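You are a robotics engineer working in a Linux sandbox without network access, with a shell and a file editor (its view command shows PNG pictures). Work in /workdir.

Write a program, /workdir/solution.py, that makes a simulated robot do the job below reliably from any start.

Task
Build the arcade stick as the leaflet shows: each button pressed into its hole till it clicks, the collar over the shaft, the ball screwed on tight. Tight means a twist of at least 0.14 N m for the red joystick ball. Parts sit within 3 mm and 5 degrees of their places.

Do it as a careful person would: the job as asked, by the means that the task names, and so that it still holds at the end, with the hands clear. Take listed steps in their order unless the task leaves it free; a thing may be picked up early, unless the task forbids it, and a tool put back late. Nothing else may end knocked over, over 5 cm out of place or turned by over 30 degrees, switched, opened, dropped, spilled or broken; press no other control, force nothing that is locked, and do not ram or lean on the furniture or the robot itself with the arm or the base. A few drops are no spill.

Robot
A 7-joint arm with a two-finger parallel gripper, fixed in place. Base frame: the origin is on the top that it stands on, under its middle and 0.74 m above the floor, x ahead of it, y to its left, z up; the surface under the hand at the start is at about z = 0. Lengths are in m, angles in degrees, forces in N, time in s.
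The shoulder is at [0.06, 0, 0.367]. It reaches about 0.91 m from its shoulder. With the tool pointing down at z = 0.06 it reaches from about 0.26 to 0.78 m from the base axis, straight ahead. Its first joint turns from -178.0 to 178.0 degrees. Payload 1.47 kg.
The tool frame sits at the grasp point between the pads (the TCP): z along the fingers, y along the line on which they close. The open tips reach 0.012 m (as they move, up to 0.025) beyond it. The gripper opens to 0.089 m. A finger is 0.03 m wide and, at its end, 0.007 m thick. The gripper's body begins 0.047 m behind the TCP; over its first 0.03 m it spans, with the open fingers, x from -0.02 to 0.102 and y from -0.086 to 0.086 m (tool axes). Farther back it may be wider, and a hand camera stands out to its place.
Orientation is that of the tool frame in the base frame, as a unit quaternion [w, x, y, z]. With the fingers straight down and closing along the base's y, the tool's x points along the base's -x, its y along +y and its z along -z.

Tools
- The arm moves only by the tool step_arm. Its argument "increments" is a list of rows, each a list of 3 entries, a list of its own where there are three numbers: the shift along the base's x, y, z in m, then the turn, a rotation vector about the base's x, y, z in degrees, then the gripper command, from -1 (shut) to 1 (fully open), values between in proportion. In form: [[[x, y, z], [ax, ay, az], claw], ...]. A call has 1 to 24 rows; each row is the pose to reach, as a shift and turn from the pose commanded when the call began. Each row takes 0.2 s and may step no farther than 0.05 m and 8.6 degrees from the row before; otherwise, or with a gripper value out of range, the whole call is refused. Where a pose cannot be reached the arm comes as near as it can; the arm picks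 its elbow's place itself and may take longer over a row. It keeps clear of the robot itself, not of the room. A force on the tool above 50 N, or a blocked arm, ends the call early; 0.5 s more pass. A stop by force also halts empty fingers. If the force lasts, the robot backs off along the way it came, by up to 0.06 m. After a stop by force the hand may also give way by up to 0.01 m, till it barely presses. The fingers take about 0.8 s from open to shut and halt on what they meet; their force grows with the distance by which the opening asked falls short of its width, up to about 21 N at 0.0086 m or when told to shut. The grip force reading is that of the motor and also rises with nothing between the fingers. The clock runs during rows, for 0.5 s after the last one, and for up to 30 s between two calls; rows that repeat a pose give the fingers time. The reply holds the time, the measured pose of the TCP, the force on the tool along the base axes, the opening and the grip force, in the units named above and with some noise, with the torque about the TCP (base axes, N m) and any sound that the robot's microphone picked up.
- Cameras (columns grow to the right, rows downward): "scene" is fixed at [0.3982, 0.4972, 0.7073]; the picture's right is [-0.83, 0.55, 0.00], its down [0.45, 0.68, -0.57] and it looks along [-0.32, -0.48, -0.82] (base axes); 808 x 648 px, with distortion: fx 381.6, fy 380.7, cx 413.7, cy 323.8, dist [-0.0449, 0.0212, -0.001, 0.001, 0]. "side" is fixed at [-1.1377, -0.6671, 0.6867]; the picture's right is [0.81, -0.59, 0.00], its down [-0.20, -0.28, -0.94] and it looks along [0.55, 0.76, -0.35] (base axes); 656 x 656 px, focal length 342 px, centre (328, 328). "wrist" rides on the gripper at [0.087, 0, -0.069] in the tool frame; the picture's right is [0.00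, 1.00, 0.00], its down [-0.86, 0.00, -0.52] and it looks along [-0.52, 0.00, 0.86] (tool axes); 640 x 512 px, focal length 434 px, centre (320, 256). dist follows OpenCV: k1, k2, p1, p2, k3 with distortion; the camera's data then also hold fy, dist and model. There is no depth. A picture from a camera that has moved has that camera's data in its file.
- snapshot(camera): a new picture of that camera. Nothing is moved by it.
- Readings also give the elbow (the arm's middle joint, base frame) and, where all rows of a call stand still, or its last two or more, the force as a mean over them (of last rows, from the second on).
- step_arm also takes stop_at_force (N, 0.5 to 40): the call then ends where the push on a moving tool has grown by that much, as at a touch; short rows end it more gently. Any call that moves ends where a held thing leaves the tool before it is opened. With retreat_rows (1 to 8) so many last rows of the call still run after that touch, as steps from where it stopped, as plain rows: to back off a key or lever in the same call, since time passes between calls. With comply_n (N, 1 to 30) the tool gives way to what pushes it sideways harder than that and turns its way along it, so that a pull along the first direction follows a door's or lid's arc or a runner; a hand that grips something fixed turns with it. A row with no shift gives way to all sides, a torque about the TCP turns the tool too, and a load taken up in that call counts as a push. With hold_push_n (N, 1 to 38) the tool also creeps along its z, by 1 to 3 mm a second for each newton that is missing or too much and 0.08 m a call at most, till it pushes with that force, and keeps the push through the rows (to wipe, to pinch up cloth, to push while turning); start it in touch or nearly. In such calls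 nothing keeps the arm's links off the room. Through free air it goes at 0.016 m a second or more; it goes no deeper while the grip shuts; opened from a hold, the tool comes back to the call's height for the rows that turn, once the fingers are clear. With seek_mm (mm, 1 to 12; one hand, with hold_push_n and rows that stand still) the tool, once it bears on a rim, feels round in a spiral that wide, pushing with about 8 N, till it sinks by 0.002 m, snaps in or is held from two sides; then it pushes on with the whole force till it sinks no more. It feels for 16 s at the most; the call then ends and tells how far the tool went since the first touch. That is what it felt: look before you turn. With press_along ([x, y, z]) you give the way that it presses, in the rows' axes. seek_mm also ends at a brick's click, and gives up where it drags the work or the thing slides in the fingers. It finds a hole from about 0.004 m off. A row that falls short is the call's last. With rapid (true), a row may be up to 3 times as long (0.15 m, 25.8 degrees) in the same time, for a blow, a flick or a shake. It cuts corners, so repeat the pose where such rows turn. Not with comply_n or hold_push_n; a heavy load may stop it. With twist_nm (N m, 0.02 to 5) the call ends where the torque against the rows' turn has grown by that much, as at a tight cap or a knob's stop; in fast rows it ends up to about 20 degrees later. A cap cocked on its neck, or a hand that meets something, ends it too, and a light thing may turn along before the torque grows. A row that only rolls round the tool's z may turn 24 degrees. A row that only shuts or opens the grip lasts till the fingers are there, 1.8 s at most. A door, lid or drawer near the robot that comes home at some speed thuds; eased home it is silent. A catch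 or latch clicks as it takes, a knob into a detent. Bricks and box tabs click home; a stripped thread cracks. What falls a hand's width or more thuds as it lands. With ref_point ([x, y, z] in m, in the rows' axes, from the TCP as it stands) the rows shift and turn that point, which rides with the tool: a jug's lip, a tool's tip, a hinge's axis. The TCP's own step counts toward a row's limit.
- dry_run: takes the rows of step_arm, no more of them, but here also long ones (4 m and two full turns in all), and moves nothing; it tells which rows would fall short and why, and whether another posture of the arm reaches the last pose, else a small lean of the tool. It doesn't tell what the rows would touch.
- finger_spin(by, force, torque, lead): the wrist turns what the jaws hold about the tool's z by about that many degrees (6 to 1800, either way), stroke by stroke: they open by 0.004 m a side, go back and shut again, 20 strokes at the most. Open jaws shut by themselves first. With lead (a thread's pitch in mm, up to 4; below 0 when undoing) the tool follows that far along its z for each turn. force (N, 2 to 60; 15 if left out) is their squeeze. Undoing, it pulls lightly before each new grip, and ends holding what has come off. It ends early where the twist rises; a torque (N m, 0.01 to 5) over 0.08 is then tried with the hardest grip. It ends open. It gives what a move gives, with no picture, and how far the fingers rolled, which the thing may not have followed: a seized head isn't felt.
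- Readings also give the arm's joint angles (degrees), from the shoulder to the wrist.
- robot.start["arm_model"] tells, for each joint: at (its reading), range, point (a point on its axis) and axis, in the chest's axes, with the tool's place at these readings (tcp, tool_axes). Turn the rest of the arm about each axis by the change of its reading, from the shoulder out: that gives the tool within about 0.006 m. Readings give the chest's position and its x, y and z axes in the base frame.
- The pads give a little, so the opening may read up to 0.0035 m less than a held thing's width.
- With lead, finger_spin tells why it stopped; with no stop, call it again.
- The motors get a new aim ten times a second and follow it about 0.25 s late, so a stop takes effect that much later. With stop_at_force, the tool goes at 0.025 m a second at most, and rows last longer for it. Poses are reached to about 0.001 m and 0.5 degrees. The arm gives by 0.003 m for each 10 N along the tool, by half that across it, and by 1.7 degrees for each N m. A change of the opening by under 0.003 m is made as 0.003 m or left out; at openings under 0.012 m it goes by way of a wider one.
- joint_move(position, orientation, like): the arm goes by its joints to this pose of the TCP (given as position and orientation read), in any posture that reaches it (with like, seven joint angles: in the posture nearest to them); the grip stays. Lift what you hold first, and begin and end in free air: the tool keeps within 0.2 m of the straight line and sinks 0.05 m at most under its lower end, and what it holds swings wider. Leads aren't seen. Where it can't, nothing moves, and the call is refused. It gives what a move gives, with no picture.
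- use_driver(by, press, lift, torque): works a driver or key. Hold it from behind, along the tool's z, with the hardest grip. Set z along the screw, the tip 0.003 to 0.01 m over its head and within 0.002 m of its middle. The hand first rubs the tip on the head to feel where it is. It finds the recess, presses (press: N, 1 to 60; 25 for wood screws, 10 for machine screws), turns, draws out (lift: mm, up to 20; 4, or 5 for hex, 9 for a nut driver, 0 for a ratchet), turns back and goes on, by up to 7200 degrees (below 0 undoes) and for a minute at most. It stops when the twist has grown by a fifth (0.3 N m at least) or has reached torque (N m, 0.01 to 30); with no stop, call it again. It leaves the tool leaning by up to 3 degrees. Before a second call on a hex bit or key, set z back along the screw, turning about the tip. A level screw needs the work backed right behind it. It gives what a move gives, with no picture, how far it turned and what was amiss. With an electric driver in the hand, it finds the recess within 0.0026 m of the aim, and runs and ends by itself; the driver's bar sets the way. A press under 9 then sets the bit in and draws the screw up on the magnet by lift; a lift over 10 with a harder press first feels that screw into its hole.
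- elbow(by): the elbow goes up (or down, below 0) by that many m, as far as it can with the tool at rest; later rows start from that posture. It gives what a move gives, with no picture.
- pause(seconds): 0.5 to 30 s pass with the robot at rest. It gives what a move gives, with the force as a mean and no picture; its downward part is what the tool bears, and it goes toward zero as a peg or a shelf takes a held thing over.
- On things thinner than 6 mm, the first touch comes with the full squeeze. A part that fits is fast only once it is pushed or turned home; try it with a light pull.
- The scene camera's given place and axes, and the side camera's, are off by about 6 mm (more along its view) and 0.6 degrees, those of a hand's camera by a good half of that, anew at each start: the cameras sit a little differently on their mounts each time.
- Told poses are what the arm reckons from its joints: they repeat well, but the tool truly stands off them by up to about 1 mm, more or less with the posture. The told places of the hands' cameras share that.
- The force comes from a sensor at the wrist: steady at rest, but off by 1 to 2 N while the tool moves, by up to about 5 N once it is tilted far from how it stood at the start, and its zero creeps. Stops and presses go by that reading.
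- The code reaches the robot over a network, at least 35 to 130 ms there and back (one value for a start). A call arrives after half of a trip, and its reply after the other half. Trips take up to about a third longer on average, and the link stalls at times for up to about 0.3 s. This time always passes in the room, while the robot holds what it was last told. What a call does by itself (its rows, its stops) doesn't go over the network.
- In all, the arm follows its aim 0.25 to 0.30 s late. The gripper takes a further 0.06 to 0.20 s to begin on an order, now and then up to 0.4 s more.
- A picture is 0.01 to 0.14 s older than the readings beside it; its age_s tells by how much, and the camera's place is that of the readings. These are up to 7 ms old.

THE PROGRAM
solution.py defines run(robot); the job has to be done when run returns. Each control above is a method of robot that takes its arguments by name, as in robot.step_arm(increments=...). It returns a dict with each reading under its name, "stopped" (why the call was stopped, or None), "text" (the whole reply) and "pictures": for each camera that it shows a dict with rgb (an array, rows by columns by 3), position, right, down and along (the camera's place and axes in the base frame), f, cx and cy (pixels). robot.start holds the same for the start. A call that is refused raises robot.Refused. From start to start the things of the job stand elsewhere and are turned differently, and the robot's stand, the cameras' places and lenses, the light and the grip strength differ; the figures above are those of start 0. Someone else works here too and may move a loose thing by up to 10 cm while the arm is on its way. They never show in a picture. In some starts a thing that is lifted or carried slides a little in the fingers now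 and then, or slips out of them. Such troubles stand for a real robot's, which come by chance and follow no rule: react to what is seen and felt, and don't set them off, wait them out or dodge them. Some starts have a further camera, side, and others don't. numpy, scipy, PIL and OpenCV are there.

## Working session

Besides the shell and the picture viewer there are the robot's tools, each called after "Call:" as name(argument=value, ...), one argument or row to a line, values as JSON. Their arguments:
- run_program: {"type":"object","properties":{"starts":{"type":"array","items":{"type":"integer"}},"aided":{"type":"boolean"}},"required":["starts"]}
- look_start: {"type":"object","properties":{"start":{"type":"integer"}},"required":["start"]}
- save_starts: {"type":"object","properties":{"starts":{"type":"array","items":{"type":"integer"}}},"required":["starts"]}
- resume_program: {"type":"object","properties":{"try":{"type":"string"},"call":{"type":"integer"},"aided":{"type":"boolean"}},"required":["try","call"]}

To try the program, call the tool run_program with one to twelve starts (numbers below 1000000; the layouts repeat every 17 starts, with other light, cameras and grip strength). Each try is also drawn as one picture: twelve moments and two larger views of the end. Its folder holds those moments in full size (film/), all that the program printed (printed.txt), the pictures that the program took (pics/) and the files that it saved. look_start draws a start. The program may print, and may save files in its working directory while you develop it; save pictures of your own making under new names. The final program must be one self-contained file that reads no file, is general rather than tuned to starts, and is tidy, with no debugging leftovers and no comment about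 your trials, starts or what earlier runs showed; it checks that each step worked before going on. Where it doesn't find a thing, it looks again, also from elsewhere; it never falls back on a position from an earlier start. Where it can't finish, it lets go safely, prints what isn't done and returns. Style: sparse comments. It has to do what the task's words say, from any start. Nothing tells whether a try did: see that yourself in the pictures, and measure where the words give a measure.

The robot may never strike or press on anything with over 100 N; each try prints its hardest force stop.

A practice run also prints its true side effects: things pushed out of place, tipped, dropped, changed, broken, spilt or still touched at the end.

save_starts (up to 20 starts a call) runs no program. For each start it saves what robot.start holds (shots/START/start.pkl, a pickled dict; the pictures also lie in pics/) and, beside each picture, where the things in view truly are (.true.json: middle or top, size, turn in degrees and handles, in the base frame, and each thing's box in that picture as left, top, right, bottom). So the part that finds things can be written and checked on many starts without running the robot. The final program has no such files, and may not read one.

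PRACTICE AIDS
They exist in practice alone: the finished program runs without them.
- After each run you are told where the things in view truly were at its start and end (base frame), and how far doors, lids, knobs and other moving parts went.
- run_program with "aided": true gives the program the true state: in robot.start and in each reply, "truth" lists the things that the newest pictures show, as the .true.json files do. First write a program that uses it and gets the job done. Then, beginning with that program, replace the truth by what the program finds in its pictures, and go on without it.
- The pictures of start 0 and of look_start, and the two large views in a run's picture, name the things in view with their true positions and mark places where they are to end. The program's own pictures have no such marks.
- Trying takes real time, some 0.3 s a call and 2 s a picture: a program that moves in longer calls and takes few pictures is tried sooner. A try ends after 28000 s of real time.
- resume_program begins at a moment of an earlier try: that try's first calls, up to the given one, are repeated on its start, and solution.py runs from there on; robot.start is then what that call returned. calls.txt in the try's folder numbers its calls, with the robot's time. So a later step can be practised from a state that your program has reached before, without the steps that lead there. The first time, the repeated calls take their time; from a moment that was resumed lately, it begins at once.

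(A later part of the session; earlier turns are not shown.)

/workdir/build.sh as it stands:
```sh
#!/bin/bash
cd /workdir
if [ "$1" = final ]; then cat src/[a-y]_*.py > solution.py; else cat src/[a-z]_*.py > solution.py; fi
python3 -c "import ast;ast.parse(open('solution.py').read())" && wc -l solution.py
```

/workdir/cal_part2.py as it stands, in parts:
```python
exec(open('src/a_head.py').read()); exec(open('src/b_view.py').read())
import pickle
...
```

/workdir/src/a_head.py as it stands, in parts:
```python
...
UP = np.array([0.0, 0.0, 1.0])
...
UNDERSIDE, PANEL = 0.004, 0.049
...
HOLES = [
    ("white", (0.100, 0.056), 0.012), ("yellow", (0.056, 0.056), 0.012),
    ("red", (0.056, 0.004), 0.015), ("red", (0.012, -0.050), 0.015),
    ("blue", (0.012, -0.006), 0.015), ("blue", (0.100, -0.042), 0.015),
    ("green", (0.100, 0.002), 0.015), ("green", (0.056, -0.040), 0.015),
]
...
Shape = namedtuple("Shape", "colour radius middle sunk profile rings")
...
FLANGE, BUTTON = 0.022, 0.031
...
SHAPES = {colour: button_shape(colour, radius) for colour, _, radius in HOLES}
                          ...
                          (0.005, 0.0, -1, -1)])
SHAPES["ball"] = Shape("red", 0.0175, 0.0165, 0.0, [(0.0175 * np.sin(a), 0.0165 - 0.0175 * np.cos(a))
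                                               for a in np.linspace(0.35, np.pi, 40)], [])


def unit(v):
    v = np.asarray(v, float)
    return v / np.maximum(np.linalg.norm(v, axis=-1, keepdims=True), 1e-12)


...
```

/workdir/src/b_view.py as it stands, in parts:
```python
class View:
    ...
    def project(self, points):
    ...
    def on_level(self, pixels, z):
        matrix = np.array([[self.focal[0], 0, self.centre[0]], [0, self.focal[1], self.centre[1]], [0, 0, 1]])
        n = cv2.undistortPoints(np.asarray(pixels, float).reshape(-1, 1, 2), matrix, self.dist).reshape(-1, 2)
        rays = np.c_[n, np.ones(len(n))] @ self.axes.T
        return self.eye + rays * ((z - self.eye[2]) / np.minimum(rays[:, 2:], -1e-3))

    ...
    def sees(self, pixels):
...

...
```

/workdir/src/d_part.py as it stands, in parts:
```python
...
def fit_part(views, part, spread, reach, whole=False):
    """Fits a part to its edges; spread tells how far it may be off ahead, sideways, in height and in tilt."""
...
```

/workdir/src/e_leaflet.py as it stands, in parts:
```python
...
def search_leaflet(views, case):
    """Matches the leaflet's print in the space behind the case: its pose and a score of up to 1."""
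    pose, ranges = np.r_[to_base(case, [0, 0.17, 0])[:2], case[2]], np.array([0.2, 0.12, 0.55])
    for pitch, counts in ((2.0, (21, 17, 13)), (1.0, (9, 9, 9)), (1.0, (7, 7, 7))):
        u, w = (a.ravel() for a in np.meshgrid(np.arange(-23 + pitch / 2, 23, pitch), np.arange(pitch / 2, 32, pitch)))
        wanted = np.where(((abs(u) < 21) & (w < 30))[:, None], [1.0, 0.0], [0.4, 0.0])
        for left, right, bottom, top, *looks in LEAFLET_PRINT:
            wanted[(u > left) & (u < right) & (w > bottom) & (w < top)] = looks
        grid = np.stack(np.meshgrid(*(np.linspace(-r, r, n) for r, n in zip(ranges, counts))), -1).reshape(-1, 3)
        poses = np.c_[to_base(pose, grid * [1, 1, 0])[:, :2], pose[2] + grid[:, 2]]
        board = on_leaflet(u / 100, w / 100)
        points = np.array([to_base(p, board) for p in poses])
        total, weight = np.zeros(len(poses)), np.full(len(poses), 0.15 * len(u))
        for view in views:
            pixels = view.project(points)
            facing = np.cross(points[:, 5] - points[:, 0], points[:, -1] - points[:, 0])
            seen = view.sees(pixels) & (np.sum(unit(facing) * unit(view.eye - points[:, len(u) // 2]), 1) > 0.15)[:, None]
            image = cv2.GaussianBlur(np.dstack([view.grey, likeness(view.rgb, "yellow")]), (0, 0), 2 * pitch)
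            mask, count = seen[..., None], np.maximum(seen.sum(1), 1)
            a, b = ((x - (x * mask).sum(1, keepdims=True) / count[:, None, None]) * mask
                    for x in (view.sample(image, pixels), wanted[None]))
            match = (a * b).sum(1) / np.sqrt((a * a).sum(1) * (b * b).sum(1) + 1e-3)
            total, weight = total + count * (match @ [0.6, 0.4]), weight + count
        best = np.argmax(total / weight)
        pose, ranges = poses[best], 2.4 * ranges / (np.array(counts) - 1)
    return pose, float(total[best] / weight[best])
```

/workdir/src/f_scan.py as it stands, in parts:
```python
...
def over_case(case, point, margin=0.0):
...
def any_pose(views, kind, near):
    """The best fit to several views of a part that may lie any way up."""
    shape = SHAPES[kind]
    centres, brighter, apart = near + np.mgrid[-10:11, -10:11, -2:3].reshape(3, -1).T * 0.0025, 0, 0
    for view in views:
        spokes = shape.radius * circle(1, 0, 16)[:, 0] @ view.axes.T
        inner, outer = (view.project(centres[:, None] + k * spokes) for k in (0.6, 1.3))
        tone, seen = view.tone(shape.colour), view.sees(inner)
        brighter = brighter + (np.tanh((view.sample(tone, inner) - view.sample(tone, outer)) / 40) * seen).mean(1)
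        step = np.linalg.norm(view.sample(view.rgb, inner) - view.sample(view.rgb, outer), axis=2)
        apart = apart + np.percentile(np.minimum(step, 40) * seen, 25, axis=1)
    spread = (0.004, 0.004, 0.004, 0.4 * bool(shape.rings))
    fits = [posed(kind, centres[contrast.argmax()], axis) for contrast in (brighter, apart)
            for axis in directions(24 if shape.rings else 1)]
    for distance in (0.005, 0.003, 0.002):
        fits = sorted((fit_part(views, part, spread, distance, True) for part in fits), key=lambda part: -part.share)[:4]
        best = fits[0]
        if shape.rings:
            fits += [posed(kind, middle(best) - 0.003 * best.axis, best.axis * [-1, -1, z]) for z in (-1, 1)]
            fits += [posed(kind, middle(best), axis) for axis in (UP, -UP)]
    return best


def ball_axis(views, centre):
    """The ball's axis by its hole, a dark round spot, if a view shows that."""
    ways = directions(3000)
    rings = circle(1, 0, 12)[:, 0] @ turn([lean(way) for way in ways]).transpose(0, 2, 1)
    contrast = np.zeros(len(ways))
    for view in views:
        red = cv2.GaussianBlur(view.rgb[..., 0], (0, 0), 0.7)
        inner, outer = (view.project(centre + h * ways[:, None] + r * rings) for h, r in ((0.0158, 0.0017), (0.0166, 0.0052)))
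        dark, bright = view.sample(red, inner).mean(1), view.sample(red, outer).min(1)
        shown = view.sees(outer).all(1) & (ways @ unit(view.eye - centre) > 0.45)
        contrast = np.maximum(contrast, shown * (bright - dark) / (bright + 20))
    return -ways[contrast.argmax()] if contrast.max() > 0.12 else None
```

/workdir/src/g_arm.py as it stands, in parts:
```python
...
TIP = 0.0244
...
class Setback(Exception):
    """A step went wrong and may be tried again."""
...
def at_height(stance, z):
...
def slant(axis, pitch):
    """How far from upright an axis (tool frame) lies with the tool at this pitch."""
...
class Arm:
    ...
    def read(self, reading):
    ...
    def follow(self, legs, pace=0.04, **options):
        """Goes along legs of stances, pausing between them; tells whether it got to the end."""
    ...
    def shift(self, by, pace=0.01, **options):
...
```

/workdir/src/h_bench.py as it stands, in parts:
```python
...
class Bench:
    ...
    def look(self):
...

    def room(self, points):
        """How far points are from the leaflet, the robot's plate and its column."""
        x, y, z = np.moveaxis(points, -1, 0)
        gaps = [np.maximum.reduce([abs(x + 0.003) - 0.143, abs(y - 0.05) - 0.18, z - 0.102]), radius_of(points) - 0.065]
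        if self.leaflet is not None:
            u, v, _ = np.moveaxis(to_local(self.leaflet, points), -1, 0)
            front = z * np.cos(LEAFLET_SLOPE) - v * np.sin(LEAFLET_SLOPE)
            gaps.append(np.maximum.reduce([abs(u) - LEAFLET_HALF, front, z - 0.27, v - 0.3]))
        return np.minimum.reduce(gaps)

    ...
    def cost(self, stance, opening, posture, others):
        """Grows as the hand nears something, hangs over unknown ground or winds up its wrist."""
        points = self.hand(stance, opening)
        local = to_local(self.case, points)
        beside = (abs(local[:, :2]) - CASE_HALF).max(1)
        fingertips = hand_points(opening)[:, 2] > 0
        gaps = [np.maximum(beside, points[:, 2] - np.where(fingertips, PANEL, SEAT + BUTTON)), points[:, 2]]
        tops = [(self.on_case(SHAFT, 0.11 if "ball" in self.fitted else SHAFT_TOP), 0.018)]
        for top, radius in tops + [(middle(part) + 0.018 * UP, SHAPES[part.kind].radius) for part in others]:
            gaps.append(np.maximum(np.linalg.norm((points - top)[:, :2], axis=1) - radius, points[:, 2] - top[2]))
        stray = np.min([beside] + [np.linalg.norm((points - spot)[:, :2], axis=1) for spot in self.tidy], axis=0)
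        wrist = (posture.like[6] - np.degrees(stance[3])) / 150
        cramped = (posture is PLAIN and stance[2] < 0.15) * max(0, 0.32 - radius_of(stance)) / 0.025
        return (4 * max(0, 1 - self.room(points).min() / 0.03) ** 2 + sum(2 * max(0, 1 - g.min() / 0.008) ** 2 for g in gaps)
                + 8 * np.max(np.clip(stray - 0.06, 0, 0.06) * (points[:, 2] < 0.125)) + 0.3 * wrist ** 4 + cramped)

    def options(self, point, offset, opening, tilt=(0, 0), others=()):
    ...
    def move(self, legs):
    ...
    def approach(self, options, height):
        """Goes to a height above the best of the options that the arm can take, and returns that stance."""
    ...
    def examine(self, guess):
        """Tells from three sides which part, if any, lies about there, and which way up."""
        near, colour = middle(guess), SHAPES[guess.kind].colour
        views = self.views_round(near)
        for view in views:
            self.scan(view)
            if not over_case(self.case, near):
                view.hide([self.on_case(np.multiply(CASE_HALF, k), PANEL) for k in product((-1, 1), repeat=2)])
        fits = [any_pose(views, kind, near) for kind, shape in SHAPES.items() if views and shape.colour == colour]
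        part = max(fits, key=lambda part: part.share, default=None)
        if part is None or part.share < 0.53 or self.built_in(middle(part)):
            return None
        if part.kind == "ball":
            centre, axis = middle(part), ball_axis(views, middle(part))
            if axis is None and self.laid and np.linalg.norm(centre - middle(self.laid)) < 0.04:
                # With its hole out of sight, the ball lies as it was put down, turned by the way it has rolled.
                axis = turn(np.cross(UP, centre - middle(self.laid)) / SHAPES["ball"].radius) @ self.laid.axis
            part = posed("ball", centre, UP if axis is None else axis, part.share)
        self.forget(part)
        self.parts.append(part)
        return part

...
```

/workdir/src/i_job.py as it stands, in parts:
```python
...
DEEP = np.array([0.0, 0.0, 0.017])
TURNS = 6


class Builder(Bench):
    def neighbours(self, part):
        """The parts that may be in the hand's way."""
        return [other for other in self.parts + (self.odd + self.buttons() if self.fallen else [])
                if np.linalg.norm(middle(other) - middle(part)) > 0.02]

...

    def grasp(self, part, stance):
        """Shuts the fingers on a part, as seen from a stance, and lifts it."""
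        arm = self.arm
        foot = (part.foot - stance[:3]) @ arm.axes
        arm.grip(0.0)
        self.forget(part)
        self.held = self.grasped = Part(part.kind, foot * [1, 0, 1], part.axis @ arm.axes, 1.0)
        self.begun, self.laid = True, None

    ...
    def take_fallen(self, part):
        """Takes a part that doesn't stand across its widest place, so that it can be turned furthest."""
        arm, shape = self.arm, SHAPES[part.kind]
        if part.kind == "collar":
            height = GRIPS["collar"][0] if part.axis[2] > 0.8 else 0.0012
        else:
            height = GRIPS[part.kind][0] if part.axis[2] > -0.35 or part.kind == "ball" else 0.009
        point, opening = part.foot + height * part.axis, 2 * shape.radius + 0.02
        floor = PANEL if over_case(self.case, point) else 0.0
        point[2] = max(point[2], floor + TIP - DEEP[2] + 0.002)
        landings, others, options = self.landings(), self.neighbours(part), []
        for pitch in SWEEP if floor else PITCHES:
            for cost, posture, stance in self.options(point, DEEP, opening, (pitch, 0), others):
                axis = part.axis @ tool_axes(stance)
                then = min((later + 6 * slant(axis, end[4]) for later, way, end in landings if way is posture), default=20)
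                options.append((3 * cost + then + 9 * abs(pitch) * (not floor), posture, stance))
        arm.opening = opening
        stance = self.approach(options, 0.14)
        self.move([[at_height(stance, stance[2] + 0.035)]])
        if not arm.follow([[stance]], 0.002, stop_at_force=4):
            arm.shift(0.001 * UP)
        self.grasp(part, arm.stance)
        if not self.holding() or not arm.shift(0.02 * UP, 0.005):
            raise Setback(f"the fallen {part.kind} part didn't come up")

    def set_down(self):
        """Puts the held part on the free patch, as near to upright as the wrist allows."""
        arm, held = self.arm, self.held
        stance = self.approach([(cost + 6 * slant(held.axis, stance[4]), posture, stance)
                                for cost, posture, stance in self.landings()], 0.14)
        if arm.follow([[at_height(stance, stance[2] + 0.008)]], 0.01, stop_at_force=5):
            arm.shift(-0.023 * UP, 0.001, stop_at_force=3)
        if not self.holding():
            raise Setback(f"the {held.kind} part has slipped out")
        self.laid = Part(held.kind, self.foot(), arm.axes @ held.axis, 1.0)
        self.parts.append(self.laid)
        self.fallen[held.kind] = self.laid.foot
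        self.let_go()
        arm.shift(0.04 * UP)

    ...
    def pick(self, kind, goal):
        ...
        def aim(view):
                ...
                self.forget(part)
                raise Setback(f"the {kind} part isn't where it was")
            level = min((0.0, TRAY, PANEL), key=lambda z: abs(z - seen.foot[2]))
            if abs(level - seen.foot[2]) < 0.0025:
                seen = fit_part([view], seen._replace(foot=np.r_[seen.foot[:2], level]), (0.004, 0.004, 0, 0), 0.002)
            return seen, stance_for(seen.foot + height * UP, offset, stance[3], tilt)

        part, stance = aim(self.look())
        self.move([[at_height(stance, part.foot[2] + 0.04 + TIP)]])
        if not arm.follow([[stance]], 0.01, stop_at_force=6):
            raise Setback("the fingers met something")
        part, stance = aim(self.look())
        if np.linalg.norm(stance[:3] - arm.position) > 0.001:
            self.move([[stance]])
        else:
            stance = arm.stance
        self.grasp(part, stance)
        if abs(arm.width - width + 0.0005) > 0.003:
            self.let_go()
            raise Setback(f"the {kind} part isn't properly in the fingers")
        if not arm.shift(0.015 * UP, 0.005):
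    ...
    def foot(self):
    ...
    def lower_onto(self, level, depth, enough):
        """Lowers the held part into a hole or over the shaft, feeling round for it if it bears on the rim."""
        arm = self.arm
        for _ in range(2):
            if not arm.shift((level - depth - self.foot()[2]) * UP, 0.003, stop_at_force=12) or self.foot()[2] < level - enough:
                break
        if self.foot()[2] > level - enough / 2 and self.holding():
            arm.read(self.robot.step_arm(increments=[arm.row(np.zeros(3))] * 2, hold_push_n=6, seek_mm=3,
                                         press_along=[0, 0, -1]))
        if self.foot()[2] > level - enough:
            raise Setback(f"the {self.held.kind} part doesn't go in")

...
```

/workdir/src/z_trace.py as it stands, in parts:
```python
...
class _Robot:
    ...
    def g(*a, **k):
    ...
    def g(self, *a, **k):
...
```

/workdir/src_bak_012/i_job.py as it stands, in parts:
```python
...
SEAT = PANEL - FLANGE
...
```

View /workdir/v/m.jpg

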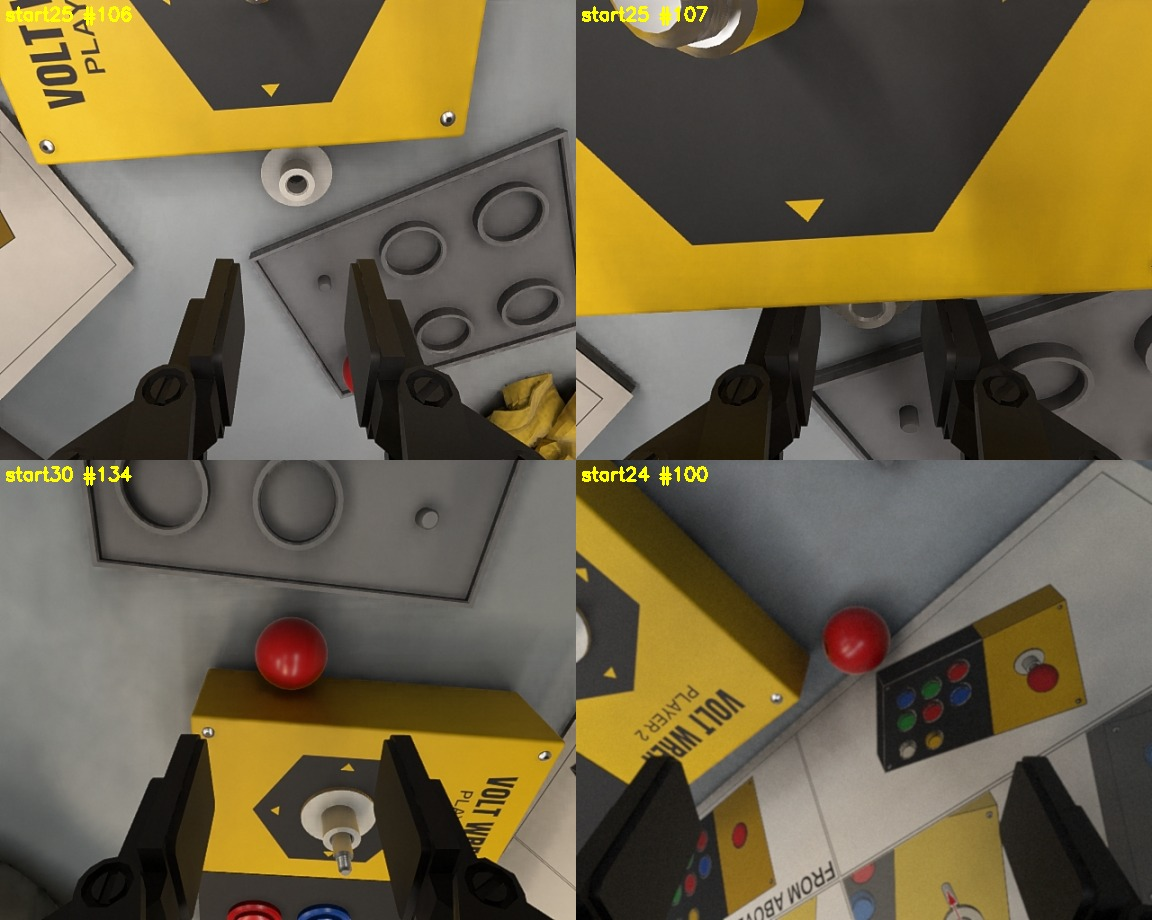

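```bash
cd /workdir && python3 - <<'EOF'
import re
def sub(f, a, b):
    s = open(f).read(); assert s.count(a) == 1, (f, a, s.count(a)); open(f, 'w').write(s.replace(a, b))
J = 'src/i_job.py'
sub(J, '''TURNS = 6

''', '''TURNS = 6


def left_to_turn(kind, angle):
    """How badly a part is put down at this slant; a collar that can't stand yet is best laid on its side."""
    return 1.2 + abs(angle - 2.2) / 2 if kind == "collar" and angle > 1.2 else angle

''')
sub(J, '''    def grasp(self, part, stance):''', '''    def descend(self, stance, pace, force):
        """Lowers the fingers to a stance, feeling their way below the buttons' tops; tells whether they got there."""
        self.move([[at_height(stance, max(stance[2] + 0.03, SEAT + BUTTON + TIP + 0.004))]])
        return self.arm.follow([[stance]], pace, stop_at_force=force)

    def grasp(self, part, stance):''')
sub(J, '''                then = min((later + 6 * slant(axis, end[4]) for later, way, end in landings if way is posture), default=20)
''', '''                then = min((later + 6 * left_to_turn(part.kind, slant(axis, end[4]))
                            for later, way, end in landings if way is posture), default=20)
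''')
sub(J, '''        stance = self.approach(options, 0.14)
        self.move([[at_height(stance, stance[2] + 0.035)]])
        if not arm.follow([[stance]], 0.002, stop_at_force=4):
''', '''        if not self.descend(self.approach(options, 0.14), 0.002, 4):
''')
sub(J, '''(cost + 6 * slant(held.axis, stance[4]), posture, stance)''', '''(cost + 6 * left_to_turn(held.kind, slant(held.axis, stance[4])), posture, stance)''')
sub(J, '''        self.move([[at_height(stance, part.foot[2] + 0.04 + TIP)]])
        if not arm.follow([[stance]], 0.01, stop_at_force=6):
            raise Setback("the fingers met something")
        part, stance = aim(self.look())
''', '''        if not self.descend(stance, 0.01, 6):
            raise Setback("the fingers met something")
        view = self.look()
        if not self.behind_case(view, part.foot):
            part, stance = aim(view)
''')
H = 'src/h_bench.py'
sub(H, '''    def room(self, points):''', '''    def behind_case(self, view, point):
        return point[2] < PANEL / 2 and over_case(self.case, view.on_level(view.project(point), PANEL)[0])

    def room(self, points):''')
sub(H, '''        fits = [any_pose(views, kind, near) for kind, shape in SHAPES.items() if views and shape.colour == colour]
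''', '''        loose = {"ball", "collar", *(hole[0] for i, hole in enumerate(HOLES) if i not in self.seated)}
        fits = [any_pose(views, kind, near) for kind in sorted(loose) if views and SHAPES[kind].colour == colour]
''')
EOF
./build.sh; awk 'length>120{print FILENAME": "FNR": "length}' src/[a-y]*.py
```

```text
1503 solution.py
src/e_leaflet.py: 35: 122
src/f_scan.py: 71: 121
src/f_scan.py: 86: 126
src/h_bench.py: 65: 125
src/i_job.py: 207: 128
```

```bash
cd /workdir && python3 - <<'EOF'
def sub(f, a, b):
    s = open(f).read(); assert s.count(a) == 1, (f, a, s.count(a)); open(f, 'w').write(s.replace(a, b))
J = 'src/i_job.py'; H = 'src/h_bench.py'
sub(J, '''        self.move([[at_height(stance, max(stance[2] + 0.03, SEAT + BUTTON + TIP + 0.004))]])
''', '''        free = max(stance[2] + 0.03, SEAT + BUTTON + TIP + 0.004)
        self.move([[at_height(stance, min(free, self.arm.position[2]))]])
''')
sub(J, '''            if not arm.shift((level - depth - self.foot()[2]) * UP, 0.003, stop_at_force=12) or self.foot()[2] < level - enough:
                break
''', '''            freely = arm.shift((level - depth - self.foot()[2]) * UP, 0.003, stop_at_force=12)
            if not freely or self.foot()[2] < level - enough:
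                break
''')
sub(H, '''        return (4 * max(0, 1 - self.room(points).min() / 0.03) ** 2 + sum(2 * max(0, 1 - g.min() / 0.008) ** 2 for g in gaps)
                + 8 * np.max(np.clip(stray - 0.06, 0, 0.06) * (points[:, 2] < 0.125)) + 0.3 * wrist ** 4 + cramped)
''', '''        tight = sum(2 * max(0, 1 - gap.min() / 0.008) ** 2 for gap in gaps)
        return (4 * max(0, 1 - self.room(points).min() / 0.03) ** 2 + tight + cramped + 0.3 * wrist ** 4
                + 8 * np.max(np.clip(stray - 0.06, 0, 0.06) * (points[:, 2] < 0.125)))
''')
sub('src/f_scan.py', '''        fits = sorted((fit_part(views, part, spread, distance, True) for part in fits), key=lambda part: -part.share)[:4]
''', '''        fits = [fit_part(views, part, spread, distance, True) for part in fits]
        fits = sorted(fits, key=lambda part: -part.share)[:4]
''')
sub('src/f_scan.py', '''        inner, outer = (view.project(centre + h * ways[:, None] + r * rings) for h, r in ((0.0158, 0.0017), (0.0166, 0.0052)))
''', '''        inner, outer = (view.project(centre + height * ways[:, None] + radius * rings)
                        for height, radius in ((0.0158, 0.0017), (0.0166, 0.0052)))
''')
sub('src/e_leaflet.py', '''            facing = np.cross(points[:, 5] - points[:, 0], points[:, -1] - points[:, 0])
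            seen = view.sees(pixels) & (np.sum(unit(facing) * unit(view.eye - points[:, len(u) // 2]), 1) > 0.15)[:, None]
''', '''            facing = unit(np.cross(points[:, 5] - points[:, 0], points[:, -1] - points[:, 0]))
            seen = view.sees(pixels) & (np.sum(facing * unit(view.eye - points[:, len(u) // 2]), 1) > 0.15)[:, None]
''')
sub('src/a_head.py', '''SHAPES["ball"] = Shape("red", 0.0175, 0.0165, 0.0, [(0.0175 * np.sin(a), 0.0165 - 0.0175 * np.cos(a))
                                               for a in np.linspace(0.35, np.pi, 40)], [])
''', '''SHAPES["ball"] = Shape("red", 0.0175, 0.0165, 0.0,
                       [(0.0175 * np.sin(a), 0.0165 - 0.0175 * np.cos(a)) for a in np.linspace(0.35, np.pi, 40)], [])
''')
EOF
./build.sh; awk 'length>120{print FILENAME": "FNR": "length}' src/[a-y]*.py
```

```text
1508 solution.py
```

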